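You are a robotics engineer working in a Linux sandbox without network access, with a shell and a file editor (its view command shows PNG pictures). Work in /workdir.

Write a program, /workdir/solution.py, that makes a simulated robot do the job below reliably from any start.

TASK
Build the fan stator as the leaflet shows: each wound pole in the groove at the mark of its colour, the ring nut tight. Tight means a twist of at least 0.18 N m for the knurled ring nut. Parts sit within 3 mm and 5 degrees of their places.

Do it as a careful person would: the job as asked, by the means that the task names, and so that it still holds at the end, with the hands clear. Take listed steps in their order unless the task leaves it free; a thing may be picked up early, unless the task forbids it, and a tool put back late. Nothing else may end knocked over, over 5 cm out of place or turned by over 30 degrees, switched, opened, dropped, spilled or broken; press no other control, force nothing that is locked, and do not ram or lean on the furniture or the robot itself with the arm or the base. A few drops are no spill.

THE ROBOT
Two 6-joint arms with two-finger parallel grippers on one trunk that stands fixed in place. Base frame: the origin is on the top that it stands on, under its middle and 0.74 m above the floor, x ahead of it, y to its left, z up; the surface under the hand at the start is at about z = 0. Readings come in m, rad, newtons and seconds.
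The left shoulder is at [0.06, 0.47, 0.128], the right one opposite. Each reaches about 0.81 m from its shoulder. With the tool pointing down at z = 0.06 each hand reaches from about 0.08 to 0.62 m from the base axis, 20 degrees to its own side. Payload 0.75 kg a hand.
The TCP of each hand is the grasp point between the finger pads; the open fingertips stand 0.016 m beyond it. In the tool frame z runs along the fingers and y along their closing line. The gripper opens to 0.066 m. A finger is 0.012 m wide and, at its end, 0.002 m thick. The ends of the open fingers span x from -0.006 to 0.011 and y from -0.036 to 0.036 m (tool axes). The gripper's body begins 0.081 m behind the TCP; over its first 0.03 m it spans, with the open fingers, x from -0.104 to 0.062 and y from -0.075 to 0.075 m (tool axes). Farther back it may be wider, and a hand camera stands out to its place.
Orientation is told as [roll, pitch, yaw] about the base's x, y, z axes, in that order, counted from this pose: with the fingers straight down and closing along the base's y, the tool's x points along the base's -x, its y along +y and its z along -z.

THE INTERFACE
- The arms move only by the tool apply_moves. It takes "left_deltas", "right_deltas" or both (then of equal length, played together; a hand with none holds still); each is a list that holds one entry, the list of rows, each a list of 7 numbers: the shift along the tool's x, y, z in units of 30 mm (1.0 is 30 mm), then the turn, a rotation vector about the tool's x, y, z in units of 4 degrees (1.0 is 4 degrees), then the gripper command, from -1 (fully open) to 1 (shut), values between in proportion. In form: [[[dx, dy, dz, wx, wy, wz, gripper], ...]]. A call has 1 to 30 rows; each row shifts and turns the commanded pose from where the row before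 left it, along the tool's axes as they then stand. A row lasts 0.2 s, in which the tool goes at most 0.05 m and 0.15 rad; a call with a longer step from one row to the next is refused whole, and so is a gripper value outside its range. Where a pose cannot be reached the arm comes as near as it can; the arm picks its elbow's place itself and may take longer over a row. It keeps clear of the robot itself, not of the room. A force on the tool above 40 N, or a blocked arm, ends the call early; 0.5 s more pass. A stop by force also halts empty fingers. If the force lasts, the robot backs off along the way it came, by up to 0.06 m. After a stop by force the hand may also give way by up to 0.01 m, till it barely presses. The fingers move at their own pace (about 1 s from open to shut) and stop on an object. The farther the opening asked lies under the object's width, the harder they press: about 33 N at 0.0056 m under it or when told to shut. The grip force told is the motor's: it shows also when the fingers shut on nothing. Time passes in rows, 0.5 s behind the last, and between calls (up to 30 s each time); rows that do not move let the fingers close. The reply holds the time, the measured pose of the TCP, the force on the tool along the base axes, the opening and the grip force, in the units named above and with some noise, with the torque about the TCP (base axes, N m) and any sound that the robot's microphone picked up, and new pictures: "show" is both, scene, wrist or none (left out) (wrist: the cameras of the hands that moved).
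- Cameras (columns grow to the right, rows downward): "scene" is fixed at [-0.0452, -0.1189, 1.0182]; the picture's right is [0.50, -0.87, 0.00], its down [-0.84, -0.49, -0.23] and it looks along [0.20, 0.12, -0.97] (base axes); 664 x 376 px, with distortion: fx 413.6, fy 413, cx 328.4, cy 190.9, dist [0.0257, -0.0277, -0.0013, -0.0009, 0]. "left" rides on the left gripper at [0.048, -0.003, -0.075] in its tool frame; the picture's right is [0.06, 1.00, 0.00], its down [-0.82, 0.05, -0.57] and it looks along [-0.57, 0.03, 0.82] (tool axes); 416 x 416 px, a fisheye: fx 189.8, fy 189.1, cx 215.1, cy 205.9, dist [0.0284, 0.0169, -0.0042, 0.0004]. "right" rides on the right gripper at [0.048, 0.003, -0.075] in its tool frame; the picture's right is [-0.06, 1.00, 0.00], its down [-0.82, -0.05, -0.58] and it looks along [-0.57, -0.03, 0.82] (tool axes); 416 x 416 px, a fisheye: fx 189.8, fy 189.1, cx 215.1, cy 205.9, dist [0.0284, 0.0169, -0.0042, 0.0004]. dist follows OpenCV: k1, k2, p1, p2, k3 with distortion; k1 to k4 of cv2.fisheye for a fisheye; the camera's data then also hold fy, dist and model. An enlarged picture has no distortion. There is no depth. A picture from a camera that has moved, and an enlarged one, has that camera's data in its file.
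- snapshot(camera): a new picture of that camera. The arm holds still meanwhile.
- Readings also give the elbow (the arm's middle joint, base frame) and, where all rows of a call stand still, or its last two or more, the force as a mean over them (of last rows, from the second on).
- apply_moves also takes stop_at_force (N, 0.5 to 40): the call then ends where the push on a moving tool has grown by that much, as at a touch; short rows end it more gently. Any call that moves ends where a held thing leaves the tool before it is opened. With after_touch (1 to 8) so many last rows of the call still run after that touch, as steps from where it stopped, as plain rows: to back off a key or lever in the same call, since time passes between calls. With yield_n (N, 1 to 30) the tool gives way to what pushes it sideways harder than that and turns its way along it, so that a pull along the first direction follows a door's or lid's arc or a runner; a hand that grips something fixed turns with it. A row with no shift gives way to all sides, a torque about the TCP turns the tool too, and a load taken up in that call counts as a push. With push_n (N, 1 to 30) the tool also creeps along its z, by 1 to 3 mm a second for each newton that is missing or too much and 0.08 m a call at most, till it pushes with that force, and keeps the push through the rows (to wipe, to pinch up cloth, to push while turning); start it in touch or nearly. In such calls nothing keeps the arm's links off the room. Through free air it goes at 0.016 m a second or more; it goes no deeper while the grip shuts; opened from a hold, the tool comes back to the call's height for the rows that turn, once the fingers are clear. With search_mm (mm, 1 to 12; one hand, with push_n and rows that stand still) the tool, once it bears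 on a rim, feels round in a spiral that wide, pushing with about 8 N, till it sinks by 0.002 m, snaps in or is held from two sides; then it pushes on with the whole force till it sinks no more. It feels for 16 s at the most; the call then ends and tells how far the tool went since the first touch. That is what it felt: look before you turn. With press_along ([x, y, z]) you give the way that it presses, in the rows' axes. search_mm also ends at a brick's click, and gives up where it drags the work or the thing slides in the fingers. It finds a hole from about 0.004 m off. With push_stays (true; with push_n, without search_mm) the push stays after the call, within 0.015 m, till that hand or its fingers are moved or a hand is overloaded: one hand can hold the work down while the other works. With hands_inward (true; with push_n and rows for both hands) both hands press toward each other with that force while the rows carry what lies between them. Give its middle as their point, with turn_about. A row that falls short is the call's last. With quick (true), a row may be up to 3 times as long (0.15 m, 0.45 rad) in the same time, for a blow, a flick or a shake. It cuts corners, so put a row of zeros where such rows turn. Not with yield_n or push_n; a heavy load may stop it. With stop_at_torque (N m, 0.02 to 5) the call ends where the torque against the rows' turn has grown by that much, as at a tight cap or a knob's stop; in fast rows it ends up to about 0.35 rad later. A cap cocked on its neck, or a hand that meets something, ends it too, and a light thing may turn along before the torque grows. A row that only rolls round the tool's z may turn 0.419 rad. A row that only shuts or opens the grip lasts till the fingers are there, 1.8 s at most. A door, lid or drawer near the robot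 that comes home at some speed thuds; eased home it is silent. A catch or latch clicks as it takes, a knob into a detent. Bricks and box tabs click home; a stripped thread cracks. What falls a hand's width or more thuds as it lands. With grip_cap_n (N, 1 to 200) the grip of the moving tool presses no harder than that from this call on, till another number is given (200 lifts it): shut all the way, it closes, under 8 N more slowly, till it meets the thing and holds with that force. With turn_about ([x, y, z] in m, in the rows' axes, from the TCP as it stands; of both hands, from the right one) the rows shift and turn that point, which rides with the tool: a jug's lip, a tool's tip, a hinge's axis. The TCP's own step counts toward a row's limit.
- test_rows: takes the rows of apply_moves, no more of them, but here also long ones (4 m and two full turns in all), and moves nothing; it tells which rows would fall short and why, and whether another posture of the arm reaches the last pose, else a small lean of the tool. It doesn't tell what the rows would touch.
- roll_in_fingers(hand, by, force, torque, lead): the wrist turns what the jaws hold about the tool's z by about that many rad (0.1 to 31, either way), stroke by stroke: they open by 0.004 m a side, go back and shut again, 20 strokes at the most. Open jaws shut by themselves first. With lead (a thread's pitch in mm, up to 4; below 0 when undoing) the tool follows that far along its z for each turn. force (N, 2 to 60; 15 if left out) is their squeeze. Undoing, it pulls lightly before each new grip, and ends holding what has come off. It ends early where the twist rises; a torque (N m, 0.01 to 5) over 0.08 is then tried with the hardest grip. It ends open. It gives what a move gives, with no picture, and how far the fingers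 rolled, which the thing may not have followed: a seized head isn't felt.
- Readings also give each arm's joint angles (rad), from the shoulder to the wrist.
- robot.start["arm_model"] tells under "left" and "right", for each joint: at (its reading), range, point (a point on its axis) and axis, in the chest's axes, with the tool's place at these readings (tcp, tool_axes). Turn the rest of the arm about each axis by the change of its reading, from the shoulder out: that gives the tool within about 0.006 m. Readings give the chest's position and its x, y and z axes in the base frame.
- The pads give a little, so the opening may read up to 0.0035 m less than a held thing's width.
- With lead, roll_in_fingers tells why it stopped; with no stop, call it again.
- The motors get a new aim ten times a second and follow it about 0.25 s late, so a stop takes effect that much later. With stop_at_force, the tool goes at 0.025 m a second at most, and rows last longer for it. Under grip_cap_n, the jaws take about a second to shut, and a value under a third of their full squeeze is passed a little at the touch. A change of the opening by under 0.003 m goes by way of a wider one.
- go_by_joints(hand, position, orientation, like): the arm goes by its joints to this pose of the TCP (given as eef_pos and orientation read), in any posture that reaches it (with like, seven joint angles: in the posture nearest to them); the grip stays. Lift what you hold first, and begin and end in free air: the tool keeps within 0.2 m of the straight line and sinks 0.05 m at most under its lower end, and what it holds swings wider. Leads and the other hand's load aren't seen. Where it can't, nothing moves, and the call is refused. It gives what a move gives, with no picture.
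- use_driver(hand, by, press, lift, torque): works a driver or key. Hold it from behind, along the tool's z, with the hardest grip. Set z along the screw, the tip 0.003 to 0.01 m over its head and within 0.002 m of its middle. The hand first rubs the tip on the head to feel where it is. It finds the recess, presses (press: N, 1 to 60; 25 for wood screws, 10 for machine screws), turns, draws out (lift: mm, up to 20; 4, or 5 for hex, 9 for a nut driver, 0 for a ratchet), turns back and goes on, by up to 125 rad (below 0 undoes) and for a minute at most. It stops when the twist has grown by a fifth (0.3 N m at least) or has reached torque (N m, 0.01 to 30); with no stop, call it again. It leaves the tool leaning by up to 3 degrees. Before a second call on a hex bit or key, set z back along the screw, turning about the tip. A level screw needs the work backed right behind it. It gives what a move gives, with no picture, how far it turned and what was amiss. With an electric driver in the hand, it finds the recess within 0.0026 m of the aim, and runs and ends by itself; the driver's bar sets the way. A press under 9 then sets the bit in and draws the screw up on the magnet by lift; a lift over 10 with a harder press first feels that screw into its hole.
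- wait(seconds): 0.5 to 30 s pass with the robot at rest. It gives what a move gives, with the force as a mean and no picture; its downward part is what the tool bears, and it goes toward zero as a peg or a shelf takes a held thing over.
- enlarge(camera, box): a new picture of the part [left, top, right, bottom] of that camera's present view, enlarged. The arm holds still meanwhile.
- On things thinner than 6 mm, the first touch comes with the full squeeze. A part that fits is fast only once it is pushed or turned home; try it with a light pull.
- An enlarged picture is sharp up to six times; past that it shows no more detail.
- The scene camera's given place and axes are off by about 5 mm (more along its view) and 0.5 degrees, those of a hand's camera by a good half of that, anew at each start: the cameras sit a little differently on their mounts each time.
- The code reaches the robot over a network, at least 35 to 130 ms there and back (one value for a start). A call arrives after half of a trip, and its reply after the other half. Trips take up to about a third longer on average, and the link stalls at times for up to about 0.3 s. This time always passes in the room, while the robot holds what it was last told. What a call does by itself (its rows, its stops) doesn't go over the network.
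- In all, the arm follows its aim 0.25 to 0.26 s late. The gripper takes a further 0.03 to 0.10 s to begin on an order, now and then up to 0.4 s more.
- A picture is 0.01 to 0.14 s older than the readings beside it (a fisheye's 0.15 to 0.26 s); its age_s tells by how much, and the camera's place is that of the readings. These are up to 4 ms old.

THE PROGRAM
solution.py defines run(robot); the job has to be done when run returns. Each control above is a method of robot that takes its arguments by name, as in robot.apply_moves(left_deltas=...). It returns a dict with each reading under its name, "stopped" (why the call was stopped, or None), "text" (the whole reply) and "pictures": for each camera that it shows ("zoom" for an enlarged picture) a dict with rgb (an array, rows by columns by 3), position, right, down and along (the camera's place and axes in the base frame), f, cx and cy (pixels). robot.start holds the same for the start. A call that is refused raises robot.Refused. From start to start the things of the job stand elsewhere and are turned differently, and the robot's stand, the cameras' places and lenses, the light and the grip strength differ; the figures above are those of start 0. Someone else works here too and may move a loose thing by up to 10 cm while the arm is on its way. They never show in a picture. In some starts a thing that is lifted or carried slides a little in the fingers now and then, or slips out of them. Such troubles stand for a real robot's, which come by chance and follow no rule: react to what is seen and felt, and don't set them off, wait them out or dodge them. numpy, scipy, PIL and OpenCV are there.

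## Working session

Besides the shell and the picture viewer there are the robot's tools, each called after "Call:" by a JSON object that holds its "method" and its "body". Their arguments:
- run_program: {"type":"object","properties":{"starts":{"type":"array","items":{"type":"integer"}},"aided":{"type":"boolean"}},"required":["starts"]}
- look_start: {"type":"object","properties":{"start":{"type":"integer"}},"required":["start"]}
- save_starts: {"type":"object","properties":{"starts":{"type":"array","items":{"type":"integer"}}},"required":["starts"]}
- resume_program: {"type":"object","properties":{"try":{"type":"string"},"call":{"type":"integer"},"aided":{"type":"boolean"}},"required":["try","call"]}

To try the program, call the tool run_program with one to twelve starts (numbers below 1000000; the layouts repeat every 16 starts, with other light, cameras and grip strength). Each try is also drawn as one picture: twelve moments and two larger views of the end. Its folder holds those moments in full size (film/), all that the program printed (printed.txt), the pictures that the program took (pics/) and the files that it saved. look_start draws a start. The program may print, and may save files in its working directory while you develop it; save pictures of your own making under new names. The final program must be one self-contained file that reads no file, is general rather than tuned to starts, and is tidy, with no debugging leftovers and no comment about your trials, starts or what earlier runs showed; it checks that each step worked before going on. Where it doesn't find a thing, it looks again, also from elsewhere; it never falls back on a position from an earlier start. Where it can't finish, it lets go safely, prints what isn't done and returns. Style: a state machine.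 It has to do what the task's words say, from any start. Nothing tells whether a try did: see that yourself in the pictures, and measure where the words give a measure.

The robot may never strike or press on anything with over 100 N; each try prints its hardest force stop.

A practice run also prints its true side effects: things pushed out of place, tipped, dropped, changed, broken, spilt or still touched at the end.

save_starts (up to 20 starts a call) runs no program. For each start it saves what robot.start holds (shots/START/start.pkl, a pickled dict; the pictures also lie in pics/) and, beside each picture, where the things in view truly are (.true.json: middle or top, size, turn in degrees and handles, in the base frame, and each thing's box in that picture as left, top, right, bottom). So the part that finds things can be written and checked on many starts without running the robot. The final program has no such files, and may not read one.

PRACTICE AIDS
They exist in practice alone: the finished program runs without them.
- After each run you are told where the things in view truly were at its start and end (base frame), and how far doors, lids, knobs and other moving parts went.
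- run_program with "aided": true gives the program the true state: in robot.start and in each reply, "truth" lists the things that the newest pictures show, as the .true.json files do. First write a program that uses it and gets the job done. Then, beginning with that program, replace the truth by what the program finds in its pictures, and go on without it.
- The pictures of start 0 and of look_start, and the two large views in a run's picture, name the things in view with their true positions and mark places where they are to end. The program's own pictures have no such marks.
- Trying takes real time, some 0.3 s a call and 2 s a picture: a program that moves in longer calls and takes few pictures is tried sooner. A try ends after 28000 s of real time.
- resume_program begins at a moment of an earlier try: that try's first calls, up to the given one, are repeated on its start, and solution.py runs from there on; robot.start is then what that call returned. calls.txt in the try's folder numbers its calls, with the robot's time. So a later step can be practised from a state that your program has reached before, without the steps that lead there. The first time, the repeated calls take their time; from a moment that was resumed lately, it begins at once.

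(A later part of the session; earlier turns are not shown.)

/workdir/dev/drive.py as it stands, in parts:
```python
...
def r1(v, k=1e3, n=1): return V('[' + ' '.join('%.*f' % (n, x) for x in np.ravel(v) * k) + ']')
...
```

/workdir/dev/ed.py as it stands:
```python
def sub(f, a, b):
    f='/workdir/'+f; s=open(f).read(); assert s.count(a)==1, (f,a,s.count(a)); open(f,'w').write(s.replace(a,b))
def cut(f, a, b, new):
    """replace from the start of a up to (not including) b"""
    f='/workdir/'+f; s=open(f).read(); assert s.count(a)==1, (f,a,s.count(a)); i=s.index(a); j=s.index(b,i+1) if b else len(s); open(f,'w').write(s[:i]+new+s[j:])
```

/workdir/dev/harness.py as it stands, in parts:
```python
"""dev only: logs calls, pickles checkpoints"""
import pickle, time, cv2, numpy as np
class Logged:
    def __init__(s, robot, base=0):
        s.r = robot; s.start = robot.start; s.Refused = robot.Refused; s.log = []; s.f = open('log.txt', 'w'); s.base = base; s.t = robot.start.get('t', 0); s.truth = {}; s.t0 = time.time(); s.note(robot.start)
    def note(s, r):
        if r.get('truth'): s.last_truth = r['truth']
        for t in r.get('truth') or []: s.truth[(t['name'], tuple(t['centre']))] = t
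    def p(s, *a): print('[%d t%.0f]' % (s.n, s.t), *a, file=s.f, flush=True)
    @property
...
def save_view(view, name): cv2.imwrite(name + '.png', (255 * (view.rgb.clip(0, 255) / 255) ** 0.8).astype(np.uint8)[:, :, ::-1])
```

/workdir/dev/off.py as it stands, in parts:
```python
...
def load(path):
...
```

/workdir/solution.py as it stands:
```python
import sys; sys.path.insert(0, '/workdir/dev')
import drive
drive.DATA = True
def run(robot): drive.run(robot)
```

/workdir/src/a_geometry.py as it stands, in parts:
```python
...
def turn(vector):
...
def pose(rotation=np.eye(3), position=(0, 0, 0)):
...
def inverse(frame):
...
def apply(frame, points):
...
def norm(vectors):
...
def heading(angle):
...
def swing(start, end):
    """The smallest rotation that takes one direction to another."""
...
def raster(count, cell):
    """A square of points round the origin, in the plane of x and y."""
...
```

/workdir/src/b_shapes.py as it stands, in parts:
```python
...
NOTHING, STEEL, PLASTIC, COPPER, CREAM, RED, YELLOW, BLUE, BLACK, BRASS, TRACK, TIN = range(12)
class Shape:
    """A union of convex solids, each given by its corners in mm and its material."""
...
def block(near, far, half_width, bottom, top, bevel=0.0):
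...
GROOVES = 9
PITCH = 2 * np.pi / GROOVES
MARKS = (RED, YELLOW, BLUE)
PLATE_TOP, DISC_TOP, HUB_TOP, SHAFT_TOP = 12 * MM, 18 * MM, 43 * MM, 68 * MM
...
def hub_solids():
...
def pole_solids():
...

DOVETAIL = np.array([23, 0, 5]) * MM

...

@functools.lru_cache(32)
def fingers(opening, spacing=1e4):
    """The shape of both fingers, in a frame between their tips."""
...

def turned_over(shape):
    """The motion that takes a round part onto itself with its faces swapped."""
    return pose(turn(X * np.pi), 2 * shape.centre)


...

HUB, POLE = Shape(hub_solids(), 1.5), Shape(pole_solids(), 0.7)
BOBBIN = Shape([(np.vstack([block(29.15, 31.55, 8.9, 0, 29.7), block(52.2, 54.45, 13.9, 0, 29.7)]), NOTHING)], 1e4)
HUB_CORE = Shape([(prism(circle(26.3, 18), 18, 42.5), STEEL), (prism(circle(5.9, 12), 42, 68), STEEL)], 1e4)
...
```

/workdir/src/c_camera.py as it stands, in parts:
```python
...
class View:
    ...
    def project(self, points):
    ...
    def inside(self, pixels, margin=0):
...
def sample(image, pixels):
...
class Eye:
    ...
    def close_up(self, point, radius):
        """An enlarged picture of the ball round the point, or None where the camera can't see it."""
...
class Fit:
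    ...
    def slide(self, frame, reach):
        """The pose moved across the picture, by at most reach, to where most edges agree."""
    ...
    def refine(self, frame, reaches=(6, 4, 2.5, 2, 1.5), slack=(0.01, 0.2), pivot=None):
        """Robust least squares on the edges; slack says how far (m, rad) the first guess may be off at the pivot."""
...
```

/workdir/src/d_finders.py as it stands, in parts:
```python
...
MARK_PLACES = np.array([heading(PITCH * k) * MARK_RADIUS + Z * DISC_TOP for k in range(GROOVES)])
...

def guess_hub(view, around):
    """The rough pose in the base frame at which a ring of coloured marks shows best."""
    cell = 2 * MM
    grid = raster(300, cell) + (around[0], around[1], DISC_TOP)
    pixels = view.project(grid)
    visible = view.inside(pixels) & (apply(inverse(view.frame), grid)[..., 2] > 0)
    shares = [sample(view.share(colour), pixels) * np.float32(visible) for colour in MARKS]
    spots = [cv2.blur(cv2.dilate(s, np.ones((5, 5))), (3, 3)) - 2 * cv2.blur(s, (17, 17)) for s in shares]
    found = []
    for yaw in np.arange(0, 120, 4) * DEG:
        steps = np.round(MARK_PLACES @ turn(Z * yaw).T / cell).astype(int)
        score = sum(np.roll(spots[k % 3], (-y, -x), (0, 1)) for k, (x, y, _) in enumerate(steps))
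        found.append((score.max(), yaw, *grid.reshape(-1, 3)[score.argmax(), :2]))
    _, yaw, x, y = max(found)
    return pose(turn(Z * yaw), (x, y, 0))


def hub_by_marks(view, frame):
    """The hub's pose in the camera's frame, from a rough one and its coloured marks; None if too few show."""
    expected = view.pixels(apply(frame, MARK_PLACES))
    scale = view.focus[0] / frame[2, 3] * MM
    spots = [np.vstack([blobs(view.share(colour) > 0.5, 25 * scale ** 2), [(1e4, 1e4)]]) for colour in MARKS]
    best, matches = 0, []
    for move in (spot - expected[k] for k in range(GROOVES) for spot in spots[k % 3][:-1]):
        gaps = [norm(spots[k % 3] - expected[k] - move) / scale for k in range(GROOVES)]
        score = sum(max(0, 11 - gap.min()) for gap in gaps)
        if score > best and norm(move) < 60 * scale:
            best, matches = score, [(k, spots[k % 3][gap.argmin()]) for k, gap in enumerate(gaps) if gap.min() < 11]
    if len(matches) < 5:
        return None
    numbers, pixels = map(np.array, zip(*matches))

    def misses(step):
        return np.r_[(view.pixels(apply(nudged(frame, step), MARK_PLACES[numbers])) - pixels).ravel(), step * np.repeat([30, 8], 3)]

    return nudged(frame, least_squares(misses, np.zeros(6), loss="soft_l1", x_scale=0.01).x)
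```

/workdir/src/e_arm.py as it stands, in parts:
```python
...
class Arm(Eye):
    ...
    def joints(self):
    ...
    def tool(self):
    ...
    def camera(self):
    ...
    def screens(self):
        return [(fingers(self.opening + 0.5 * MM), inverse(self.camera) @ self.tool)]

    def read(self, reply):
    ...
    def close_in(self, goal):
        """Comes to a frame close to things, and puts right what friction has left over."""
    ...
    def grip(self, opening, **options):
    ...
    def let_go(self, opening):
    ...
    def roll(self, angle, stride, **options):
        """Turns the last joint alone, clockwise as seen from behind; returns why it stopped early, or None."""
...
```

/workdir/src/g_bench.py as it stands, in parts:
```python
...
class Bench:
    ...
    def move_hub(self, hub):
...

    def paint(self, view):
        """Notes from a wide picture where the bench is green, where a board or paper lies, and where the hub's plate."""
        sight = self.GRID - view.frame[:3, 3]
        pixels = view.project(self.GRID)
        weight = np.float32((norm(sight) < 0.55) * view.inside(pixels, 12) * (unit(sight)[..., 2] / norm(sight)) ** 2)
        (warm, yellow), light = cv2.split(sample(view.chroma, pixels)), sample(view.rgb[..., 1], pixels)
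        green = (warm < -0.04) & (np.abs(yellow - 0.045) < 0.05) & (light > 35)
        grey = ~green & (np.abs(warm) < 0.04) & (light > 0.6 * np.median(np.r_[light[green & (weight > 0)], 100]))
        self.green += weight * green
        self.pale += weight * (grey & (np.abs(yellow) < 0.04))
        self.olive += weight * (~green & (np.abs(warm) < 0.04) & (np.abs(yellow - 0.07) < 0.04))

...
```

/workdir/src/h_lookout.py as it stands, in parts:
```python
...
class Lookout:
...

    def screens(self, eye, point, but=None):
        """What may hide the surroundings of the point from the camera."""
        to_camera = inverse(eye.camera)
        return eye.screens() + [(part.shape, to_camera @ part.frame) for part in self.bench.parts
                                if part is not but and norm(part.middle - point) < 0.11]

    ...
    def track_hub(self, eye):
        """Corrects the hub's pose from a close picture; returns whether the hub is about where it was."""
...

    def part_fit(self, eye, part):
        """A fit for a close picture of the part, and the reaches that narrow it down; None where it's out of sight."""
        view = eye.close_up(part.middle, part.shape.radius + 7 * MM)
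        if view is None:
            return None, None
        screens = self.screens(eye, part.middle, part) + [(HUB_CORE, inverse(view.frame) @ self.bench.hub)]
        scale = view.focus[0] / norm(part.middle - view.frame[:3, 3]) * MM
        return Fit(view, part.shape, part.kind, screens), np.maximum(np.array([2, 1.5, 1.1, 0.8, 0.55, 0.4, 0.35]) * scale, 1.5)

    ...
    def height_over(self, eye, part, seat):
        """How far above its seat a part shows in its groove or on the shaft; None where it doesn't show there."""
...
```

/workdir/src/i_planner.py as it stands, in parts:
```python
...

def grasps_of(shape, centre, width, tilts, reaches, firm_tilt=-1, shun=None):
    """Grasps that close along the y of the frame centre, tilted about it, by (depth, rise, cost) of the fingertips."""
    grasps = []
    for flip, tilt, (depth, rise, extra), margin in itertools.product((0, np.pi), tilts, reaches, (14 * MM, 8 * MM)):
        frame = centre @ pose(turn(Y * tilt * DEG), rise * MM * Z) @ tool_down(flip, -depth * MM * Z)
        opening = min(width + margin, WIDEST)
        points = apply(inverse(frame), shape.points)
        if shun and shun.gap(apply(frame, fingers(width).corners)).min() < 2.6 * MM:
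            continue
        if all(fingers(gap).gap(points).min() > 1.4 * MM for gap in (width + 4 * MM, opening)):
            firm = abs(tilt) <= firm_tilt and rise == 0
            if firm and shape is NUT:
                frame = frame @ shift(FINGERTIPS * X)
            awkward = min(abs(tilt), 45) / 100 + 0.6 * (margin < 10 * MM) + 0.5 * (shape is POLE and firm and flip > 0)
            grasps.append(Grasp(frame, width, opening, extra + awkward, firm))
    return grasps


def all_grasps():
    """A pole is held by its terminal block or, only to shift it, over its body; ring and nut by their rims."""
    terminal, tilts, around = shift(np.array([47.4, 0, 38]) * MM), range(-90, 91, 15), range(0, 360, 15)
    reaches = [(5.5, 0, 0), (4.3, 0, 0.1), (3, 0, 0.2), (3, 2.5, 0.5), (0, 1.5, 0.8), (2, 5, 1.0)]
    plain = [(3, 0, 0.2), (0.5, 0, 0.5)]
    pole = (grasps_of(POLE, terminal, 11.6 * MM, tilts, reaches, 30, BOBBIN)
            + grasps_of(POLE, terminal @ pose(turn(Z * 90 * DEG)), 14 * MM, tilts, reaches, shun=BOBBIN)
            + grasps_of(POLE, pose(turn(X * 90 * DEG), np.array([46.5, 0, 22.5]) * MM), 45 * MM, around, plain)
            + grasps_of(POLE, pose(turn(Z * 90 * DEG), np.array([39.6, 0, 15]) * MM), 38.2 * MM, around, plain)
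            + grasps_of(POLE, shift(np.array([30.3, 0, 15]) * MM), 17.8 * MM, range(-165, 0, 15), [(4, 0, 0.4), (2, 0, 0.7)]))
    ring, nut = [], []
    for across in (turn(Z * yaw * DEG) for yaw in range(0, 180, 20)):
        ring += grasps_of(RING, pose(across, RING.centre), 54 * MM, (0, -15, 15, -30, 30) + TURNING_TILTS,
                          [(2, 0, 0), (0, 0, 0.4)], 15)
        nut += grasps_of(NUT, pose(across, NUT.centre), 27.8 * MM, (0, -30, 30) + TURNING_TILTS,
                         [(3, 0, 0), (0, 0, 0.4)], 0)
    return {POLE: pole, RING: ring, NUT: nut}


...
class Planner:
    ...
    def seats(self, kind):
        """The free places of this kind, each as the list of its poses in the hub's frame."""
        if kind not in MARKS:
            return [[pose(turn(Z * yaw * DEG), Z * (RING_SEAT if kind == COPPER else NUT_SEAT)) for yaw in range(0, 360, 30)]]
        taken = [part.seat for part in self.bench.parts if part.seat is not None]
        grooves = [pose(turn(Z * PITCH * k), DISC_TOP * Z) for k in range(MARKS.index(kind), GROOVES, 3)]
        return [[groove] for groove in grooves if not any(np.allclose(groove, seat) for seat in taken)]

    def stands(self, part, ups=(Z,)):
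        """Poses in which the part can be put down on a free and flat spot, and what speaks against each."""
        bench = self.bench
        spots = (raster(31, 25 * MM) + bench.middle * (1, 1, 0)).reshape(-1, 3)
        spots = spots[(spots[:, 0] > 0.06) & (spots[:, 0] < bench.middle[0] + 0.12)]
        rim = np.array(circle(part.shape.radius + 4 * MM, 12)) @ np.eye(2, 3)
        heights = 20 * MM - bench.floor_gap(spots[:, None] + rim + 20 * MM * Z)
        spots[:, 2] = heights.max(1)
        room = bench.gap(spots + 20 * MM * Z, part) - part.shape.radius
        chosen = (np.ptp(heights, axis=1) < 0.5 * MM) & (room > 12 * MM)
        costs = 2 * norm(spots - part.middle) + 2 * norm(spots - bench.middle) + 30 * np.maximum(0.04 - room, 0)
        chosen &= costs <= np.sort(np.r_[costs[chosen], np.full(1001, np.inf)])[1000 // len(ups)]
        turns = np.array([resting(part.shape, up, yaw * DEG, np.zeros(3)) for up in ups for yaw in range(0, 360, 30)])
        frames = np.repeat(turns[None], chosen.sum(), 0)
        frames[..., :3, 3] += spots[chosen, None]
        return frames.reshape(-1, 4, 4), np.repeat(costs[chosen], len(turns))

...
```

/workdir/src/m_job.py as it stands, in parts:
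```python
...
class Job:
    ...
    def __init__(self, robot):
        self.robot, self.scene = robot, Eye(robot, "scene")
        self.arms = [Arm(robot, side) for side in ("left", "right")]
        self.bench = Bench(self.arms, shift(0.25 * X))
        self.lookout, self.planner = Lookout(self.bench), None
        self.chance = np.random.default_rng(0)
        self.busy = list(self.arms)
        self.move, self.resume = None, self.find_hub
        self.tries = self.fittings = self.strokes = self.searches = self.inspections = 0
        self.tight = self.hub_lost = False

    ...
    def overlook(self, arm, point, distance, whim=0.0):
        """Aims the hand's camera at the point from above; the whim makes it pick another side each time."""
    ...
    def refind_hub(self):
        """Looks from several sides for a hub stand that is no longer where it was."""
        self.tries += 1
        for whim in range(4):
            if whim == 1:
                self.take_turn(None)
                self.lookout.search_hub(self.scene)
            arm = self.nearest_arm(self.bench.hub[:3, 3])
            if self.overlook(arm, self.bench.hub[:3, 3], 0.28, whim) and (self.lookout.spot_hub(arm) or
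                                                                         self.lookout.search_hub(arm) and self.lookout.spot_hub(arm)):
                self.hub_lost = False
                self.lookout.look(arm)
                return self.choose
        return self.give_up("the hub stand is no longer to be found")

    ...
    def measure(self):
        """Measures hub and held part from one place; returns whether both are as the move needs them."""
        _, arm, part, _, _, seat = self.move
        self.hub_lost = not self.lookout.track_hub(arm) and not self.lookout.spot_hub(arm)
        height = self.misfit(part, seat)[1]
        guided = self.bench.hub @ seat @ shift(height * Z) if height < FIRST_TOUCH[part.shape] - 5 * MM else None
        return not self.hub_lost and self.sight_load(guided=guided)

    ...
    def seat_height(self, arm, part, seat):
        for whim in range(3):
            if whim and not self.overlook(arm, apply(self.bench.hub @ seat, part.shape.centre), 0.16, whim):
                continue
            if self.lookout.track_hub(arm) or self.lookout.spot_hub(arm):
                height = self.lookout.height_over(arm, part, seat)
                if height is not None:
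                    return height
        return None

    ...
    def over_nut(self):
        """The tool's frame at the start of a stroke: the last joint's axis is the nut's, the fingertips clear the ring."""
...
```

```bash
cd /workdir && sed -n 425,436p runs/035_start24/calls.txt; grep -n "stop_at_torque" runs/035_start*/log.txt runs/032_start*/log.txt | cut -c1-260 | sed 's/(right hand)//; s/(left hand)//; s/the commanded pose is now the measured one//' | awk -F: '{print $1, $3,$4,$5,$6}' | sed 's/runs.//; s/.log.txt//' | grep -c . ; grep -h -B1 "stop_at_torque" runs/035_start24/log.txt runs/035_start26/log.txt | cut -c1-200 | grep -v "^--" | head -70
```

```text
425 633.3 s apply_moves
426 633.4 s enlarge
427 633.7 s enlarge
428 635.2 s apply_moves
429 636.4 s apply_moves
430 638.0 s apply_moves
431 640.5 s apply_moves
432 641.3 s go_by_joints
433 642.6 s apply_moves
434 643.3 s go_by_joints
435 644.5 s apply_moves
436 645.7 s apply_moves
91
[430 t638]   play right {'grip_cap_n': 10} [] tool [229.7 39.7 67.3] op 0.0269 T -0.05
[431 t640]   play right {'stop_at_torque': 0.12} ['stopped in row 7 (right hand): the torque grew by the amount asked; the commanded pose is now the measured one'] tool [241.4 28.6 66.9] op 0.0173 T 0
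[532 t772]   play left {'grip_cap_n': 10} [] tool [225.0 21.5 61.9] op 0.0272 T 0.01
[533 t778]   play left {'stop_at_torque': 0.12} [] tool [227.2 20.9 60.5] op 0.0269 T 0.03
[540 t788]   play left {'grip_cap_n': 10} [] tool [224.6 16.9 63.5] op 0.0269 T 0.01
[541 t795]   play left {'stop_at_torque': 0.12} [] tool [227.9 19.9 63.8] op 0.0269 T 0.07
[548 t804]   play left {'grip_cap_n': 10} [] tool [224.9 20.8 59.1] op 0.0272 T 0.01
[549 t810]   play left {'stop_at_torque': 0.12} [] tool [227.1 20.9 57.7] op 0.0272 T 0.06
[556 t819]   play left {'grip_cap_n': 10} [] tool [224.6 18.9 57.9] op 0.0272 T -0.03
[557 t826]   play left {'stop_at_torque': 0.12} [] tool [228.4 19.7 57.7] op 0.0269 T 0.04
[564 t834]   play left {'grip_cap_n': 10} [] tool [224.8 20.5 57.5] op 0.0275 T 0.05
[565 t841]   play left {'stop_at_torque': 0.12} [] tool [225.1 25.9 56.5] op 0.0272 T 0.03
[566 t844]   play left {'stop_at_torque': 0.12} [] tool [228.2 23.6 56.0] op 0.0272 T 0.08
[574 t854]   play left {'grip_cap_n': 10} [] tool [224.6 18.8 58.3] op 0.0269 T 0.05
[575 t860]   play left {'stop_at_torque': 0.12} ['stopped in row 21 (left hand): the torque grew by the amount asked; the commanded pose is now the measured one'] tool [215.8 27.7 58.2] op 0.0256 T -0
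[539 t854]   play left {'grip_cap_n': 10} ['head pan, tilt: [0.187, 1.028]'] tool [274.2 87.0 63.9] op 0.0274 T 0.0
[540 t861]   play left {'stop_at_torque': 0.12} ['head pan, tilt: [0.187, 1.028]'] tool [276.3 86.8 65.3] op 0.027 T 0.03
[546 t869]   play left {'grip_cap_n': 10} ['head pan, tilt: [0.187, 1.028]'] tool [274.1 86.6 61.5] op 0.027 T 0.01
[547 t875]   play left {'stop_at_torque': 0.12} ['head pan, tilt: [0.187, 1.028]'] tool [276.1 86.6 59.9] op 0.027 T 0.03
[553 t884]   play left {'grip_cap_n': 10} ['head pan, tilt: [0.187, 1.028]'] tool [274.2 83.1 60.5] op 0.027 T 0.02
[554 t890]   play left {'stop_at_torque': 0.12} ['head pan, tilt: [0.187, 1.028]'] tool [277.3 85.9 59.4] op 0.027 T 0.01
[561 t900]   play left {'grip_cap_n': 10} ['head pan, tilt: [0.187, 1.028]'] tool [274.2 87.0 59.0] op 0.0274 T -0.01
[562 t906]   play left {'stop_at_torque': 0.12} ['head pan, tilt: [0.187, 1.028]'] tool [276.3 86.9 61.0] op 0.0274 T 0.03
[568 t915]   play left {'grip_cap_n': 10} ['head pan, tilt: [0.187, 1.028]'] tool [274.1 85.6 57.2] op 0.027 T -0.02
[569 t921]   play left {'stop_at_torque': 0.12} ['head pan, tilt: [0.187, 1.028]'] tool [274.7 91.8 56.3] op 0.027 T 0.03
[570 t925]   play left {'stop_at_torque': 0.12} ['head pan, tilt: [0.187, 1.028]'] tool [278.0 89.1 55.9] op 0.027 T 0.04
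[576 t933]   play left {'grip_cap_n': 10} ['head pan, tilt: [0.187, 1.028]'] tool [274.0 86.6 56.6] op 0.027 T -0.03
[577 t938]   play left {'stop_at_torque': 0.12} ['head pan, tilt: [0.187, 1.028]', 'stopped in row 21 (left hand): the torque grew by the amount asked; the commanded pose is now the measured one'] too
[616 t974]   play left {'grip_cap_n': 10} ['head pan, tilt: [0.187, 1.028]'] tool [274.2 84.3 57.4] op 0.0274 T -0.03
[617 t976]   play left {'stop_at_torque': 0.12} ['head pan, tilt: [0.187, 1.028]', 'stopped in row 3 (left hand): the torque grew by the amount asked; the commanded pose is now the measured one'] tool
```

```bash
cd /workdir/dev && cat > /tmp/a.py <<'E'
import sys; sys.path.insert(0,'/workdir/dev')
from off import *
job=load('/workdir/runs/035_start24/ck0424.pkl')
for a in job.arms: print(a.name, a.joints.round(3), a.offsets.round(3), a.tool[:3,3].round(3), a.tips)
print(job.bench.hub[:3,3])
M=pickle.load(open('/workdir/runs/035_start24/motion.pkl','rb'))
E
python /tmp/a.py
```

```text
left [ 0.16 -0.25  1.91 -0.    1.49  1.73] [-0.01 -0.   -0.    0.06 -0.04  0.11] [0.34 0.42 0.19] [0.   0.   0.02]
right [1.25 0.66 1.08 0.02 1.37 2.7 ] [-0.    0.    0.   -0.06  0.03  0.03] [0.22 0.04 0.06] [ 0.   -0.    0.02]
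[0.22 0.03 0.  ]
```

```bash
cd /workdir && cat > /tmp/a.py <<'E'
import re,glob,numpy as np
for f in sorted(glob.glob('/workdir/runs/03[245]_start*/log.txt')):
    L=open(f).read().split('\n'); prev=None
    for i,l in enumerate(L):
        m=re.search(r'play (\w+) (\{.*?\}) (\[.*\]) tool \[(.*?)\] op (\S+) T (\S+)',l)
        if not m: continue
        p=np.array(m[4].split(),float)
        if 'stop_at_torque' in m[2] and 'stopped' in m[3]:
            nxt=[re.search(r'tool \[(.*?)\] op (\S+)',x) for x in L[i+1:i+4]]; nxt=[x for x in nxt if x]
            print(f.split('/')[3], l[:6], m[1], re.search(r'row \d+',m[3])[0], 'from',prev,'d',(p-prev).round(1), 'op',m[5],'T',m[6], 'next', (np.array(nxt[0][1].split(),float)-prev).round(1) if nxt else '', nxt and nxt[0][2])
        if 'grip_cap' in m[2]: prev=p
E
python /tmp/a.py; awk '/STATE tighten/{f=1} f' runs/035_start26/log.txt | cut -c1-170 | grep -v "track \|head pan" | head -30
```

```text
032_start0 [617 t right row 17 from [221.5  43.4  57.4] d [ 0.6 -4.5 -0.2] op 0.027 T -0.09 next [ 0.7 -4.4 -0.4] 0.0266
032_start3 [727 t right row 14 from [279.9  -7.5  57.1] d [ 4.9 -7.1 -0.6] op 0.0272 T -0.1 next [ 4.8 -7.1 -0.6] 0.0264
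032_start4 [619 t right row 21 from [275.5  -8.1  54.7] d [-0.9 -5.8 -0.5] op 0.0272 T -0.11 next [-0.8 -5.8 -0.5] 0.0265
032_start6 [515 t right row 15 from [278.8  -5.2  59.4] d [  4.4 -11.    0.2] op 0.0244 T -0.05 next [  4.5 -11.1   0.2] 0.0241
032_start6 [537 t right row 11 from [275.3  -8.   53.1] d [-1.  -1.2 -0.1] op 0.027 T -0.12 next [-1.  -1.2 -0.1] 0.0266
032_start9 [600 t left row 16 from [225.9  84.6  59. ] d [-16.6   2.    0.3] op 0.0176 T -0.06 next [-20.7   1.2   0.7] 0.0
032_start9 [610 t left row 14 from [225.   91.7  55.5] d [-1.   1.7  0.6] op 0.0272 T -0.06 next [-1.1  1.7  0.6] 0.0266
035_start17 [620 t right row 15 from [223.4  44.3  56. ] d [ 0.7 -5.3  0.4] op 0.0272 T -0.12 next [ 0.7 -5.3  0.4] 0.0264
035_start23 [658 t right row 26 from [271.5  -8.6  55.7] d [-1.6 -6.6 -1.6] op 0.0272 T -0.03 next [-1.6 -6.6 -1.6] 0.0267
035_start24 [431 t right row 7 from [229.7  39.7  67.3] d [ 11.7 -11.1  -0.4] op 0.0173 T 0.02 next [ 13.  -11.3  -0.5] 0.0147
035_start24 [575 t left row 21 from [224.6  18.8  58.3] d [-8.8  8.9 -0.1] op 0.0256 T -0.05 next [-8.9  8.8 -0.1] 0.025
035_start26 [577 t left row 21 from [274.   86.6  56.6] d [-1.4  3.7 -0.2] op 0.0274 T -0.12 next [-1.4  3.6 -0.3] 0.0266
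035_start26 [617 t left row 3 from [274.2  84.3  57.4] d [-0.8 -0.6  0.5] op 0.027 T -0.09 next [-0.9 -0.6  0.4] 0.0266
035_start27 [541 t right row 14 from [217.2  41.8  53.2] d [-0.3 -1.4  0.1] op 0.0273 T -0.05 next [-0.3 -1.4  0.1] 0.0266
035_start28 [700 t right row 20 from [273.4  -5.9  57.1] d [-1.2 -6.2  0.3] op 0.0271 T -0.13 next [-1.1 -6.2  0.3] 0.0266
035_start31 [627 t right row 18 from [266.5  -9.3  55.9] d [-0.8 -4.3  0. ] op 0.0271 T -0.14 next [-0.8 -4.4  0.1] 0.0266
[578 t939] STATE tighten real 1029
[610 t967] STATE screw real 1089
[614 t971]   height ring nut 1.4 0.62 true-err [4 -2 2] tilt 0
[615 t973]   close_in err [0.7 -0.8 0.1] [0.2 0.2 -0.2]
[618 t977] STATE tighten real 1099
[637 t998] STATE inspect real 1128
[640 t1000]   height connection ring 0.1 0.63 true-err [5 -1 0] tilt 0
[641 t1000]   height ring nut -1.5 0.39 true-err [4 -1 -1] tilt 0
[650 t1000]   SEATINGS [('con', [0.1], [0.0]), ('rin', [-1.5], [0.0]), ('red', [-0.1], [0.2]), ('red', [0.1], [-0.0]), ('yel', [0.5], [0.4]), ('blu', [0.7], [-0.1]), ('bl
[651 t1009] PRINT The stator is built and the ring nut is tight.
[651 t1009] END real 1144
```

```bash
cd /workdir && grep -l roll_in_fingers dev/*.py; grep -n -A3 roll_in_fingers dev/x*.py | cut -c1-220 | head -30; sed -n '/^\[50[5-9]/,/^\[540/p' runs/032_start6/log.txt | grep -v "track hub" | cut -c1-170 | head -30;  sed -n '/^\[59[0-9]/,/^\[612/p' runs/032_start9/log.txt | grep -v "track hub" | cut -c1-170 | head -30
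```

```text
dev/x8.py
dev/x8.py:44:            r = R.roll_in_fingers(hand='right', by=6.28, force=20, torque=.3, lead=1.75); a.read(r); R.p(extra(r), a.torque, R.log[-1][3]); held, hub = measure(R, a, cal, NUT, held, f'n{i+4}')
dev/x8.py-45-    finally:
dev/x8.py-46-        R.save()
[505 t736]   play right {'grip_cap_n': 10} [] tool [276.9 -6.8 56.7] op 0.0278 T -0.03
[506 t743]   play right {'stop_at_torque': 0.12} [] tool [273.6 -5.4 54.8] op 0.0274 T 0.03
[506 t743] STATE screw real 844
[510 t747]   height ring nut 2.0 0.69 true-err [4 1 0] tilt 0
[513 t751]   close_in err [0.9 -0.6 -0.5] [0.1 0.2 -0.0]
[514 t753]   play right {'grip_cap_n': 10} [] tool [278.8 -5.2 59.4] op 0.027 T -0.01
[515 t758]   play right {'stop_at_torque': 0.12} ['stopped in row 15 (right hand): the torque grew by the amount asked; the commanded pose is now the measured one'] tool 
[516 t759] STATE tighten real 862
[517 t760]   play right {'grip_cap_n': 200} [] tool [283.3 -16.3 59.6] op 0.0241 T -0.05
[521 t764] STATE screw real 869
[525 t766]   height ring nut 0.9 0.76 true-err [4 1 -1] tilt 0
[526 t768]   close_in err [0.0 0.9 -0.3] [-0.1 -0.2 -0.3]
[527 t770]   play right {'grip_cap_n': 10} [] tool [276.2 -6.9 55.4] op 0.027 T -0.07
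[528 t777]   play right {'stop_at_torque': 0.12} [] tool [272.1 -11.4 54.6] op 0.027 T 0.02
[529 t780]   play right {'stop_at_torque': 0.12} [] tool [271.2 -7.4 54.2] op 0.027 T 0.0
[529 t780] STATE screw real 893
[533 t784]   height ring nut 1.7 0.76 true-err [4 1 0] tilt 0
[535 t787]   close_in err [-1.3 0.7 1.3] [-0.1 -0.2 -0.4]
[536 t789]   play right {'grip_cap_n': 10} [] tool [275.3 -8.0 53.1] op 0.0274 T -0.02
[537 t793]   play right {'stop_at_torque': 0.12} ['stopped in row 11 (right hand): the torque grew by the amount asked; the commanded pose is now the measured one'] tool 
[538 t794] STATE tighten real 909
[539 t795]   play right {'grip_cap_n': 200} [] tool [274.3 -9.2 53.0] op 0.0266 T 0.0
[552 t808] STATE inspect real 929
[555 t809]   track yellow pole True 0.42 [266.4 30.4 40.1] up [0.00 0.00 1.00] true-err [3 1 -1] tilt 0
[555 t809]   MISFIT 0.9 -0.8 2.3 [0.1 0.9] [0.8 -0.7 -2.1]
[556 t809]   track red pole True 0.32 [294.8 24.8 41.2] up [0.05 -0.01 1.00] true-err [4 2 0] tilt 0
[556 t809]   MISFIT 0.7 -0.7 6.3 [0.1 -0.7] [0.0 -2.7 -5.7]
[557 t809]   track yellow pole True 0.46 [242.2 -34.0 41.7] up [0.01 0.00 1.00] true-err [3 2 1] tilt 0
[557 t809]   MISFIT 2.5 0.7 2.0 [1.8 -2.1] [-0.8 -0.9 -1.6]
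[558 t809]   track yellow pole True 0.43 [308.9 -22.4 41.1] up [0.00 -0.01 1.00] true-err [2 2 0] tilt 0
[590 t878]   close_in err [-0.4 -0.0 -0.4] [-0.0 0.0 -0.1]
[591 t880]   play left {'grip_cap_n': 10} [] tool [225.9 86.7 58.7] op 0.0272 T 0.0
[592 t887]   play left {'stop_at_torque': 0.12} [] tool [229.0 88.6 57.3] op 0.0272 T 0.05
[592 t887] STATE screw real 970
[596 t892]   height ring nut 1.5 0.65 true-err [5 0 1] tilt 0
[598 t894]   close_in err [0.2 -0.5 -0.5] [0.0 0.3 0.0]
[599 t896]   play left {'grip_cap_n': 10} [] tool [225.9 84.6 59.0] op 0.0272 T 0.05
[600 t901]   play left {'stop_at_torque': 0.12} ['stopped in row 16 (left hand): the torque grew by the amount asked; the commanded pose is now the measured one'] tool [2
[601 t902] STATE tighten real 989
[602 t903]   play left {'grip_cap_n': 200} [] tool [205.2 85.8 59.7] op 0.0 T 0.02
[603 t904] STATE screw real 992
[607 t907]   height ring nut 0.2 0.58 true-err [5 1 -0] tilt 0
[608 t909]   close_in err [-0.6 -0.2 1.0] [-0.1 -0.2 -0.1]
[609 t911]   play left {'grip_cap_n': 10} [] tool [225.0 91.7 55.5] op 0.0272 T -0.04
[610 t915]   play left {'stop_at_torque': 0.12} ['stopped in row 14 (left hand): the torque grew by the amount asked; the commanded pose is now the measured one'] tool [2
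[611 t916] STATE tighten real 1006
[612 t917]   play left {'grip_cap_n': 200} [] tool [223.9 93.4 56.1] op 0.0266 T -0.02
```

```bash
cd /workdir && cat > dev/x11.py <<'E'
import sys; sys.path.insert(0, '/workdir/dev')
import drive, lib
from lib import *
def screw(self):
    R = drive.R
    arm, nut = self.move.arm, self.nut
    arm.let_go(40 * MM)
    arm.roll(STROKE_START - arm.joints[5] * arm.signs[5], 0.41)
    height = self.lookout.height_over(arm, nut, self.move.seat) if self.lookout.track_hub(arm) else None
    arm.close_in(self.over_nut())
    arm.grip(0, grip_cap_n=10)
    for k in range(8):
        v = arm.close_up(nut.middle, 0.035); drive.save_view(v, 'n%d' % k)
        arm.roll(0.37, 0.19, stop_at_torque=0.12)
        r = R.log[-1][2]
        R.p('   q', drive.r1(arm.reading - arm.command, 1e3, 0), 'F', r['right_wrist_force'], 'T', r['right_wrist_torque'])
    return None
Job.screw = screw
def run(robot): drive.run(robot, resume='/workdir/runs/035_start24/ck0424.pkl')
E
cp dev/x11.py solution.py
```

```text
(no output)
```

Call:
{"method": "resume_program", "body": {"try": "035_start24", "call": 424, "aided": true}}

```text
start 24: the program ran to its end; ended at 650 s after 23 calls; force stops 0; side effects: poles nut is still touched; picture: runs/036_start24/film.png
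truly, at the start (base frame, m): red wound pole middle [0.272, 0.265, 0.031], turned -175.0 degrees; yellow wound pole middle [-0.016, 0.282, 0.023], turned 72.0 degrees; blue wound pole middle [0.153, -0.16, 0.031], turned 34.0 degrees; red wound pole middle [0.112, 0.193, 0.019], turned -56.0 degrees; yellow wound pole middle [0.219, -0.313, 0.023], turned -30.0 degrees; blue wound pole middle [0.23, 0.353, 0.031], turned 77.0 degrees; red wound pole middle [0.203, -0.072, 0.031], turned -9.0 degrees; yellow wound pole middle [0.262, 0.167, 0.031], turned 105.0 degrees; blue wound pole middle [0.209, 0.253, 0.031], turned -90.0 degrees; connection ring middle [0.275, -0.107, 0.013], turned 1.0 degrees; knurled ring nut middle [0.263, -0.175, 0.015], turned 13.0 degrees; stator leaflet middle [0.469, 0.048, 0.133], turned -97.0 degrees; ring board middle [0.231, -0.158, 0.004], turned -88.0 degrees; stator hub stand middle [0.22, 0.04, 0.034], turned -90.0 degrees; pole board middle [0.228, 0.258, 0.004], turned -81.0 degrees; grease tin middle [0.61, -0.46, 0.03], turned -78.0 degrees
truly, at the end (base frame, m): red wound pole middle [0.24, 0.074, 0.041], turned 60.0 degrees; yellow wound pole middle [0.213, 0.079, 0.041], turned 100.0 degrees; blue wound pole middle [0.189, 0.066, 0.041], turned 139.0 degrees; red wound pole middle [0.181, 0.04, 0.041], turned -180.0 degrees; yellow wound pole middle [0.257, 0.027, 0.041], turned -20.0 degrees; blue wound pole middle [0.257, 0.054, 0.041], turned 20.0 degrees; red wound pole middle [0.24, 0.005, 0.041], turned -60.0 degrees; yellow wound pole middle [0.19, 0.015, 0.041], turned -141.0 degrees; blue wound pole middle [0.213, 0.0, 0.041], turned -100.0 degrees; connection ring middle [0.22, 0.04, 0.048], turned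 -59.0 degrees; knurled ring nut middle [0.22, 0.04, 0.068], turned 94.0 degrees; stator hub stand middle [0.22, 0.04, 0.034], turned -90.0 degrees; ring board middle [0.231, -0.158, 0.004], turned -88.0 degrees; pole board middle [0.228, 0.258, 0.004], turned -81.0 degrees; stator leaflet middle [0.469, 0.048, 0.133], turned -97.0 degrees; varnish tin middle [0.59, 0.57, 0.06], turned -78.0 degrees
```

```bash
cd /workdir && cut -c1-200 runs/036_start24/log.txt | head -40; cd runs/036_start24 && python ../../dev/mont.py 4 300 n?.png
```

```text
[424 t630] STATE screw real 2
[426 t636]   track hub True 0.53 [224.6 34.6 -0.1]
[427 t636]   height ring nut 9.6 0.68 true-err [5 -6 1] tilt 0
[430 t640]   close_in err [-0.9 -0.5 -1.1] [-0.0 -0.1 -0.1]
[431 t642]   play right {'grip_cap_n': 10} [] tool [225.3 34.7 62.9] op 0.0275 T 0.0
[433 t643]   play right {'stop_at_torque': 0.12} [] tool [225.3 34.5 63.0] op 0.0275 T 0.07
[433 t643]    q [1 9 6 1 -7 -9] F [1.2, 2.5, 0.5] T [0.04, 0.05, 0.07]
[435 t644]   play right {'stop_at_torque': 0.12} [] tool [224.6 34.2 62.9] op 0.0275 T 0.07
[435 t644]    q [3 11 3 2 -7 -11] F [-0.1, 5.1, -0.2] T [0.07, 0.05, 0.07]
[437 t645]   play right {'stop_at_torque': 0.12} [] tool [222.3 34.8 62.7] op 0.0272 T 0.08
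[437 t645]    q [8 12 2 1 -10 -12] F [-0.7, 4.5, 1.0] T [0.13, -0.03, 0.08]
[439 t646]   play right {'stop_at_torque': 0.12} [] tool [223.0 35.0 62.8] op 0.0275 T 0.11
[439 t646]    q [6 12 2 3 -18 -11] F [2.0, 9.9, 0.5] T [0.11, 0.02, 0.11]
[441 t647]   play right {'stop_at_torque': 0.12} [] tool [224.7 33.4 62.6] op 0.0272 T 0.04
[441 t647]    q [1 12 3 3 -19 -12] F [2.2, 5.9, -0.7] T [0.19, -0.08, 0.04]
[443 t648]   play right {'stop_at_torque': 0.12} [] tool [224.8 32.3 62.5] op 0.0272 T 0.03
[443 t648]    q [0 13 1 -2 -16 -13] F [2.7, 6.3, 0.3] T [0.17, -0.02, 0.03]
[445 t649]   play right {'stop_at_torque': 0.12} [] tool [224.1 30.9 62.6] op 0.0272 T -0.01
[445 t649]    q [-1 13 1 -3 -11 -9] F [1.5, 4.4, 1.9] T [0.12, 0.02, -0.01]
[447 t650]   play right {'stop_at_torque': 0.12} [] tool [222.9 31.2 62.4] op 0.0269 T 0.0
[447 t650]    q [-2 12 3 -2 -12 -10] F [1.2, 4.4, 0.4] T [0.13, -0.07, 0.0]
[447 t650] END real 27
```

View /tmp/m.png

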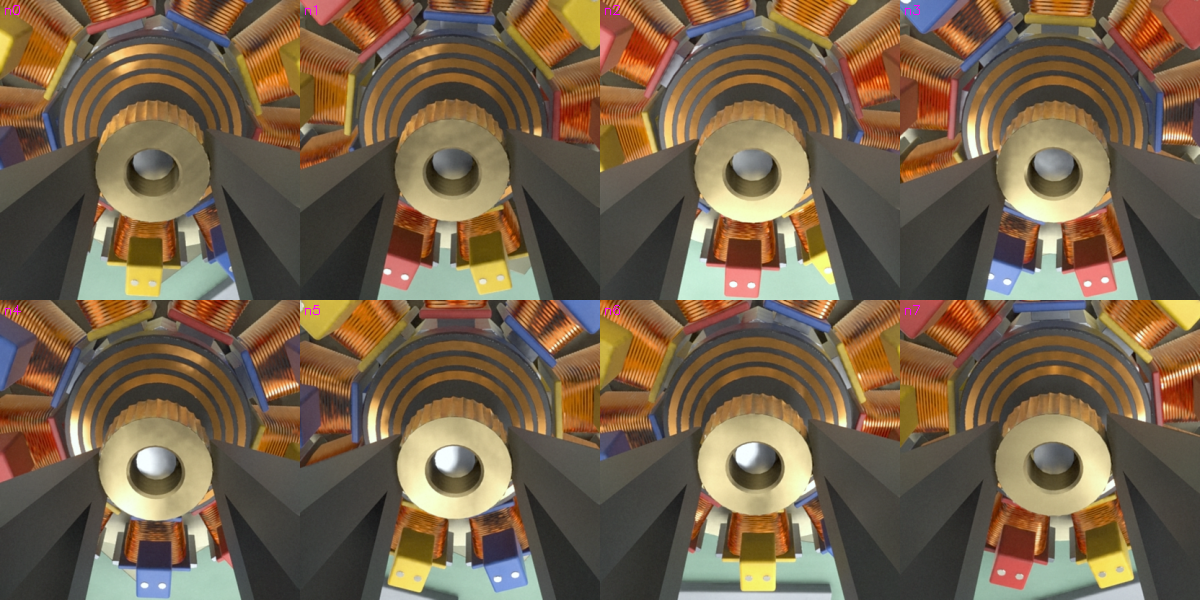

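```bash
cd /workdir/dev && cat > /tmp/a.py <<'E'
import sys; sys.path.insert(0,'/workdir/dev')
from off import *
np.set_printoptions(precision=1,suppress=True)
for ck in ('035_start24/ck0424','035_start24/ck0434','036_start24/end'):
    job=load('/workdir/runs/%s.pkl'%ck); a=job.move.arm
    print(ck,'tips',a.tips*1e3,'tool',a.tool[:3,3]*1e3,'goal',job.over_nut()[:3,3]*1e3,'nut',job.nut.frame[:3,3]*1e3,'axis',a.tool[:3,2]*57.3)
E
python /tmp/a.py; grep "tips" ../runs/035_start24/log.txt; grep -h "close_in\|'grip_cap_n': 10" ../runs/035_start27/log.txt | tail -16 | cut -c1-130
```

```text
035_start24/ck0424 tips [ 3.4 -0.  15.6] tool [224.   39.6  63.3] goal [227.2  38.   62.7] nut [224.8  35.5  60.2] axis [ -0.5   1.9 -57.3]
035_start24/ck0434 tips [ 3.4 -0.  15.6] tool [242.7  28.4  66.8] goal [227.6  37.3  65.6] nut [225.3  34.8  63.1] axis [  1.3  -0.3 -57.3]
036_start24/end tips [ 3.4 -0.  15.6] tool [222.9  31.2  62.4] goal [227.2  37.   65. ] nut [224.9  34.5  62.5] axis [  0.1   0.2 -57.3]
[20 t40]   tips left True [3.1 0.5 16.9] 0.76
[27 t47]   tips left True [3.3 0.3 16.4] 0.80
[41 t88]   tips right True [2.8 0.1 15.9] 0.62
[48 t99]   tips right True [3.4 -0.0 15.6] 0.67
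[430 t657]   close_in err [-0.3 0.1 -1.1] [0.3 -0.1 -0.0]
[459 t691]   close_in err [0.1 0.2 1.3] [-0.1 0.5 0.3]
[487 t731]   close_in err [1.2 0.2 0.7] [-0.1 -0.1 0.1]
[488 t733]   play right {'grip_cap_n': 10} [] tool [219.4 44.5 65.0] op 0.0269 T 0.02
[497 t746]   close_in err [0.5 -0.6 2.1] [-0.1 -0.1 -0.0]
[498 t748]   play right {'grip_cap_n': 10} [] tool [219.6 44.5 63.1] op 0.0269 T 0.02
[505 t762]   close_in err [0.7 1.2 -0.1] [-0.1 -0.2 0.4]
[506 t764]   play right {'grip_cap_n': 10} [] tool [218.8 43.8 62.4] op 0.0273 T -0.01
[513 t778]   close_in err [0.1 -1.3 2.0] [-0.2 -0.3 0.1]
[514 t780]   play right {'grip_cap_n': 10} [] tool [219.2 44.6 60.2] op 0.0273 T 0.04
[521 t794]   close_in err [-0.4 -0.5 0.1] [-0.1 -0.1 0.2]
[522 t795]   play right {'grip_cap_n': 10} [] tool [218.8 43.6 59.5] op 0.0273 T 0.02
[530 t811]   close_in err [0.6 -0.6 0.6] [0.1 0.1 0.2]
[531 t812]   play right {'grip_cap_n': 10} [] tool [219.0 44.4 57.4] op 0.0273 T 0.02
[539 t830]   close_in err [0.1 -0.7 0.9] [0.1 -0.2 0.2]
[540 t832]   play right {'grip_cap_n': 10} [] tool [217.2 41.8 53.2] op 0.0269 T -0.03
```

```bash
cd /workdir/dev && cat > /tmp/e.py <<'E'
import sys; sys.path.insert(0,'/workdir/dev')
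from ed import *
B='src/b_shapes.py'
cut(B,'@functools.lru_cache(32)\ndef fingers','def turned_over','''@functools.lru_cache(64)
def fingers(opening, spacing=1e4, whole=False):
    """The shape of both fingers, or only of their tapering ends, in a frame between their tips."""
    end = [(-5.1, 0, 0), (5.1, 0.3, 0), (-5.1, 1.5, 0), (5.1, 1.5, 0), (-20.7, 4.5, -46), (20.7, 4.5, -46),
           (-16.1, 15.4, -46), (16.1, 15.4, -46)]
    root = [(x, y, -up) for up, half, outer in ((46, 22, 20), (64, 31, 22), (97, 23, 23))
            for x in (-half, half) for y in (4, outer)]
    return Shape([((np.array(corners) + Y * opening / 2 / MM) * (1, side, 1), BLACK)
                  for corners in [end, root][:1 + whole] for side in (1, -1)], spacing)


@functools.lru_cache(4)
def assembly(filled):
    """The hub with plain shapes of the poles in these grooves."""
    solids = hub_solids()
    for k in filled:
        pole = [(block(29.15, 31.55, 8.9, 0, 29.7), MARKS[k % 3]), (block(52.2, 54.45, 13.9, 0, 29.7), MARKS[k % 3]),
                (block(40.8, 54.2, 5.8, 28, 44.8), MARKS[k % 3])] + pole_solids()[:2] + pole_solids()[3:7:3]
        solids += [((np.array(corners) + Z * DISC_TOP / MM) @ turn(Z * PITCH * k).T, material) for corners, material in pole]
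    return Shape(solids, 2.0 if filled else 1.5)


''')
sub(B,'DOVETAIL = np.array([23, 0, 5]) * MM','DOVETAIL, TERMINAL = np.array([(23, 0, 5), (47.4, 0, 45)]) * MM')
sub(B,'HUB, POLE = Shape(hub_solids(), 1.5), ','HUB, POLE = assembly(()), ')
sub('src/e_arm.py','fingers(self.opening + 0.5 * MM), inverse','fingers(self.opening + 0.5 * MM, whole=True), inverse')
D='src/d_finders.py'
cut(D,'def guess_hub','def hub_by_marks','''def guess_hub(view, before, filled):
    """The rough pose at which the hub's ring of colours shows best: marks, and terminals at the filled grooves."""
    cell = 2 * MM
    grid = raster(300, cell) + before[:3, 3] * (1, 1, 0)
    places = [turn(Z * PITCH * k) @ TERMINAL + DISC_TOP * Z if k in filled else MARK_PLACES[k] for k in range(GROOVES)]
    shares, spots = [view.share(colour) for colour in MARKS], []
    for k, place in enumerate(places):
        points = grid + place * Z
        pixels = view.project(points)
        visible = view.inside(pixels) & (apply(inverse(view.frame), points)[..., 2] > 0)
        share = sample(shares[k % 3], pixels) * np.float32(visible)
        spots.append(cv2.blur(share, (5, 5)) + cv2.blur(cv2.dilate(share, np.ones((3, 3))), (3, 3)) - 2 * cv2.blur(share, (17, 17)))
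    found = []
    for yaw in np.arange(0, 360, 3) * DEG:
        steps = np.round(places @ turn(Z * yaw).T / cell).astype(int)
        score = sum(np.roll(spot, (-y, -x), (0, 1)) for spot, (x, y, _) in zip(spots, steps))
        found.append((score.max() + 0.3 * heading(yaw) @ before[:3, 0], yaw, *grid.reshape(-1, 3)[score.argmax(), :2]))
    _, yaw, x, y = max(found)
    return pose(turn(Z * yaw), (x, y, 0))


''')
G='src/g_bench.py'
sub(G,'''    def paint(self, view):''','''    def filled(self):
        """The numbers of the grooves that hold a pole."""
        seats = [part.seat for part in self.parts if part.shape is POLE and part.seat is not None]
        return tuple(sorted(round(np.arctan2(seat[1, 0], seat[0, 0]) / PITCH) % GROOVES for seat in seats))

    def paint(self, view):''')
H='src/h_lookout.py'
cut(H,'    def screens(self, eye, point, but=None):','    def part_fit','''    def screens(self, eye, point, parts):
        """Those of the parts, and of the fingers, that may hide the surroundings of the point from the camera."""
        to_camera = inverse(eye.camera)
        return eye.screens() + [(part.shape, to_camera @ part.frame) for part in parts if norm(part.middle - point) < 0.11]

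    def sight_hub(self, eye):
        """The bare hub's pose in the frame of a camera that may be some degrees off, or None."""
        view = eye.close_up(self.bench.hub[:3, 3], 0.09)
        frame = view and hub_by_marks(view, inverse(view.frame) @ self.bench.hub)
        if frame is None:
            return None
        fit = Fit(view, HUB, screens=eye.screens())
        frame = fit.refine(frame)
        return frame if fit.quality > 0.3 and (view.frame @ frame)[2, 2] > np.cos(12 * DEG) else None

    def search_hub(self, eye):
        """Finds the hub anywhere in the middle of the bench; returns whether it did."""
        before = self.bench.hub
        view = eye.close_up(before[:3, 3], 0.24)
        if view is None:
            return False
        self.bench.move_hub(guess_hub(view, before, self.bench.filled()))
        if not self.track_hub(eye, (0.02, 0.1)):
            self.bench.move_hub(before)
            return False
        hub, lens = self.bench.hub, eye.camera[:3, 3]
        foot = lens + (hub[:3, 3] - lens) * lens[2] / (lens[2] - hub[2, 3])
        self.bench.move_hub(pose(swing(hub[:3, 2], Z) @ hub[:3, :3], foot))
        return True

    def track_hub(self, eye, slack=(0.004, 0.02)):
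        """Corrects the hub's pose from a close picture; returns whether the hub is about where it was."""
        bench = self.bench
        view = eye.close_up(apply(bench.hub, DISC_TOP * Z), 0.076)
        if view is None:
            return False
        others = [part for part in bench.parts if part.seat is None or part.shape is not POLE]
        fit = Fit(view, assembly(bench.filled()), screens=self.screens(eye, bench.hub[:3, 3], others))
        frame = fit.refine(fit.slide(inverse(view.frame) @ bench.hub, 7 * MM), (9, 6, 4, 3, 2, 2), slack)
        if fit.quality > 0.33:
            bench.move_hub(view.frame @ frame)
        return fit.quality > 0.33

    def spot_hub(self, eye):
        """Corrects the hub's pose, also where it has been pushed aside; returns whether it showed."""
        return self.track_hub(eye) or self.search_hub(eye) and self.track_hub(eye)

''')
sub(H,'''        screens = self.screens(eye, part.middle, part) + [(HUB_CORE''','''        others = [other for other in self.bench.parts if other is not part]
        screens = self.screens(eye, part.middle, others) + [(HUB_CORE''')
P='src/i_planner.py'
sub(P,'def grasps_of(shape, centre, width, tilts, reaches, firm_tilt=-1, shun=None):','def grasps_of(shape, centre, width, tilts, reaches, firm_tilts=(), shun=None):')
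sub(P,'firm = abs(tilt) <= firm_tilt and rise == 0','firm = tilt in firm_tilts and rise == 0')
sub(P,'reaches, 30, BOBBIN)','reaches, (0, 15, 30), BOBBIN)')
sub(P,'[(2, 0, 0), (0, 0, 0.4)], 15)','[(2, 0, 0), (0, 0, 0.4)], (-15, 0, 15))')
sub(P,'[(3, 0, 0), (0, 0, 0.4)], 0)','[(3, 0, 0), (0, 0, 0.4)], (0,))')
cut(P,'        taken = [part.seat for part','    def stands','''        free = [k for k in range(MARKS.index(kind), GROOVES, 3) if k not in self.bench.filled()]
        return [[pose(turn(Z * PITCH * k), DISC_TOP * Z)] for k in free]

''')
J='src/m_job.py'
cut(J,'            if self.overlook(arm, self.bench.hub[:3, 3], 0.28, whim) and (','                self.hub_lost = False','''            if self.overlook(arm, self.bench.hub[:3, 3], 0.28, whim) and self.lookout.spot_hub(arm):
''')
sub(J,'self.hub_lost = not self.lookout.track_hub(arm) and not self.lookout.spot_hub(arm)','self.hub_lost = not self.lookout.spot_hub(arm)')
sub(J,'if self.lookout.track_hub(arm) or self.lookout.spot_hub(arm):','if self.lookout.spot_hub(arm):')
E
python /tmp/e.py; grep -n "hub no longer\|no longer" ../runs/035_start18/log.txt | head -3; grep -n "track hub False" ../runs/035_start18/log.txt | head; ls ../runs/035_start18/ck* | tail -4; ls ../runs/035_start18/pics | tail -5; cat lib.py
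```

```text
301:[323 t493] PRINT Not done, because the hub stand is no longer to be found. Still to fit: yellow pole, blue pole, blue pole, blue pole, connection ring, ring nut - the nut is not tight.
275:[291 t455]   track hub False 0.34 [222.2 43.8 -0.1]
../runs/035_start18/ck0214.pkl
../runs/035_start18/ck0220.pkl
../runs/035_start18/ck0250.pkl
../runs/035_start18/ck0302.pkl
358_zoom.png
359_zoom.json
359_zoom.png
360_zoom.json
360_zoom.png
import glob, pickle, sys, os, time
for _f in sorted(glob.glob('/workdir/src/[a-y]_*.py')):
    exec(compile(open(_f).read(), _f, 'exec'))
sys.path.insert(0, '/workdir/dev')
from mont import mont
np.set_printoptions(suppress=True, linewidth=200, precision=2)
def overlay(fit, frame, k=1.5, im=None, col=(255, 255, 0), crop=False):
    if im is None: im = cv2.resize((255 * (fit.view.rgb.clip(0, 255) / 255) ** 0.8).astype(np.uint8)[:, :, ::-1], None, fx=k, fy=k, interpolation=cv2.INTER_CUBIC)
    U = fit.edges(frame)[1]
    for u in U:
        x, y = np.round((u + .5) * k - .5).astype(int); im[y:y + 1, x:x + 1] = col
    if crop and len(U):
        c = ((U.min(0) + U.max(0)) / 2 * k); r = (U.max(0) - U.min(0)).max() * k / 2 + 12
        im = cv2.getRectSubPix(im, (int(2 * r), int(2 * r)), tuple(np.round(c) + .5 * (1 - int(2 * r) % 2)))
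    return im
```

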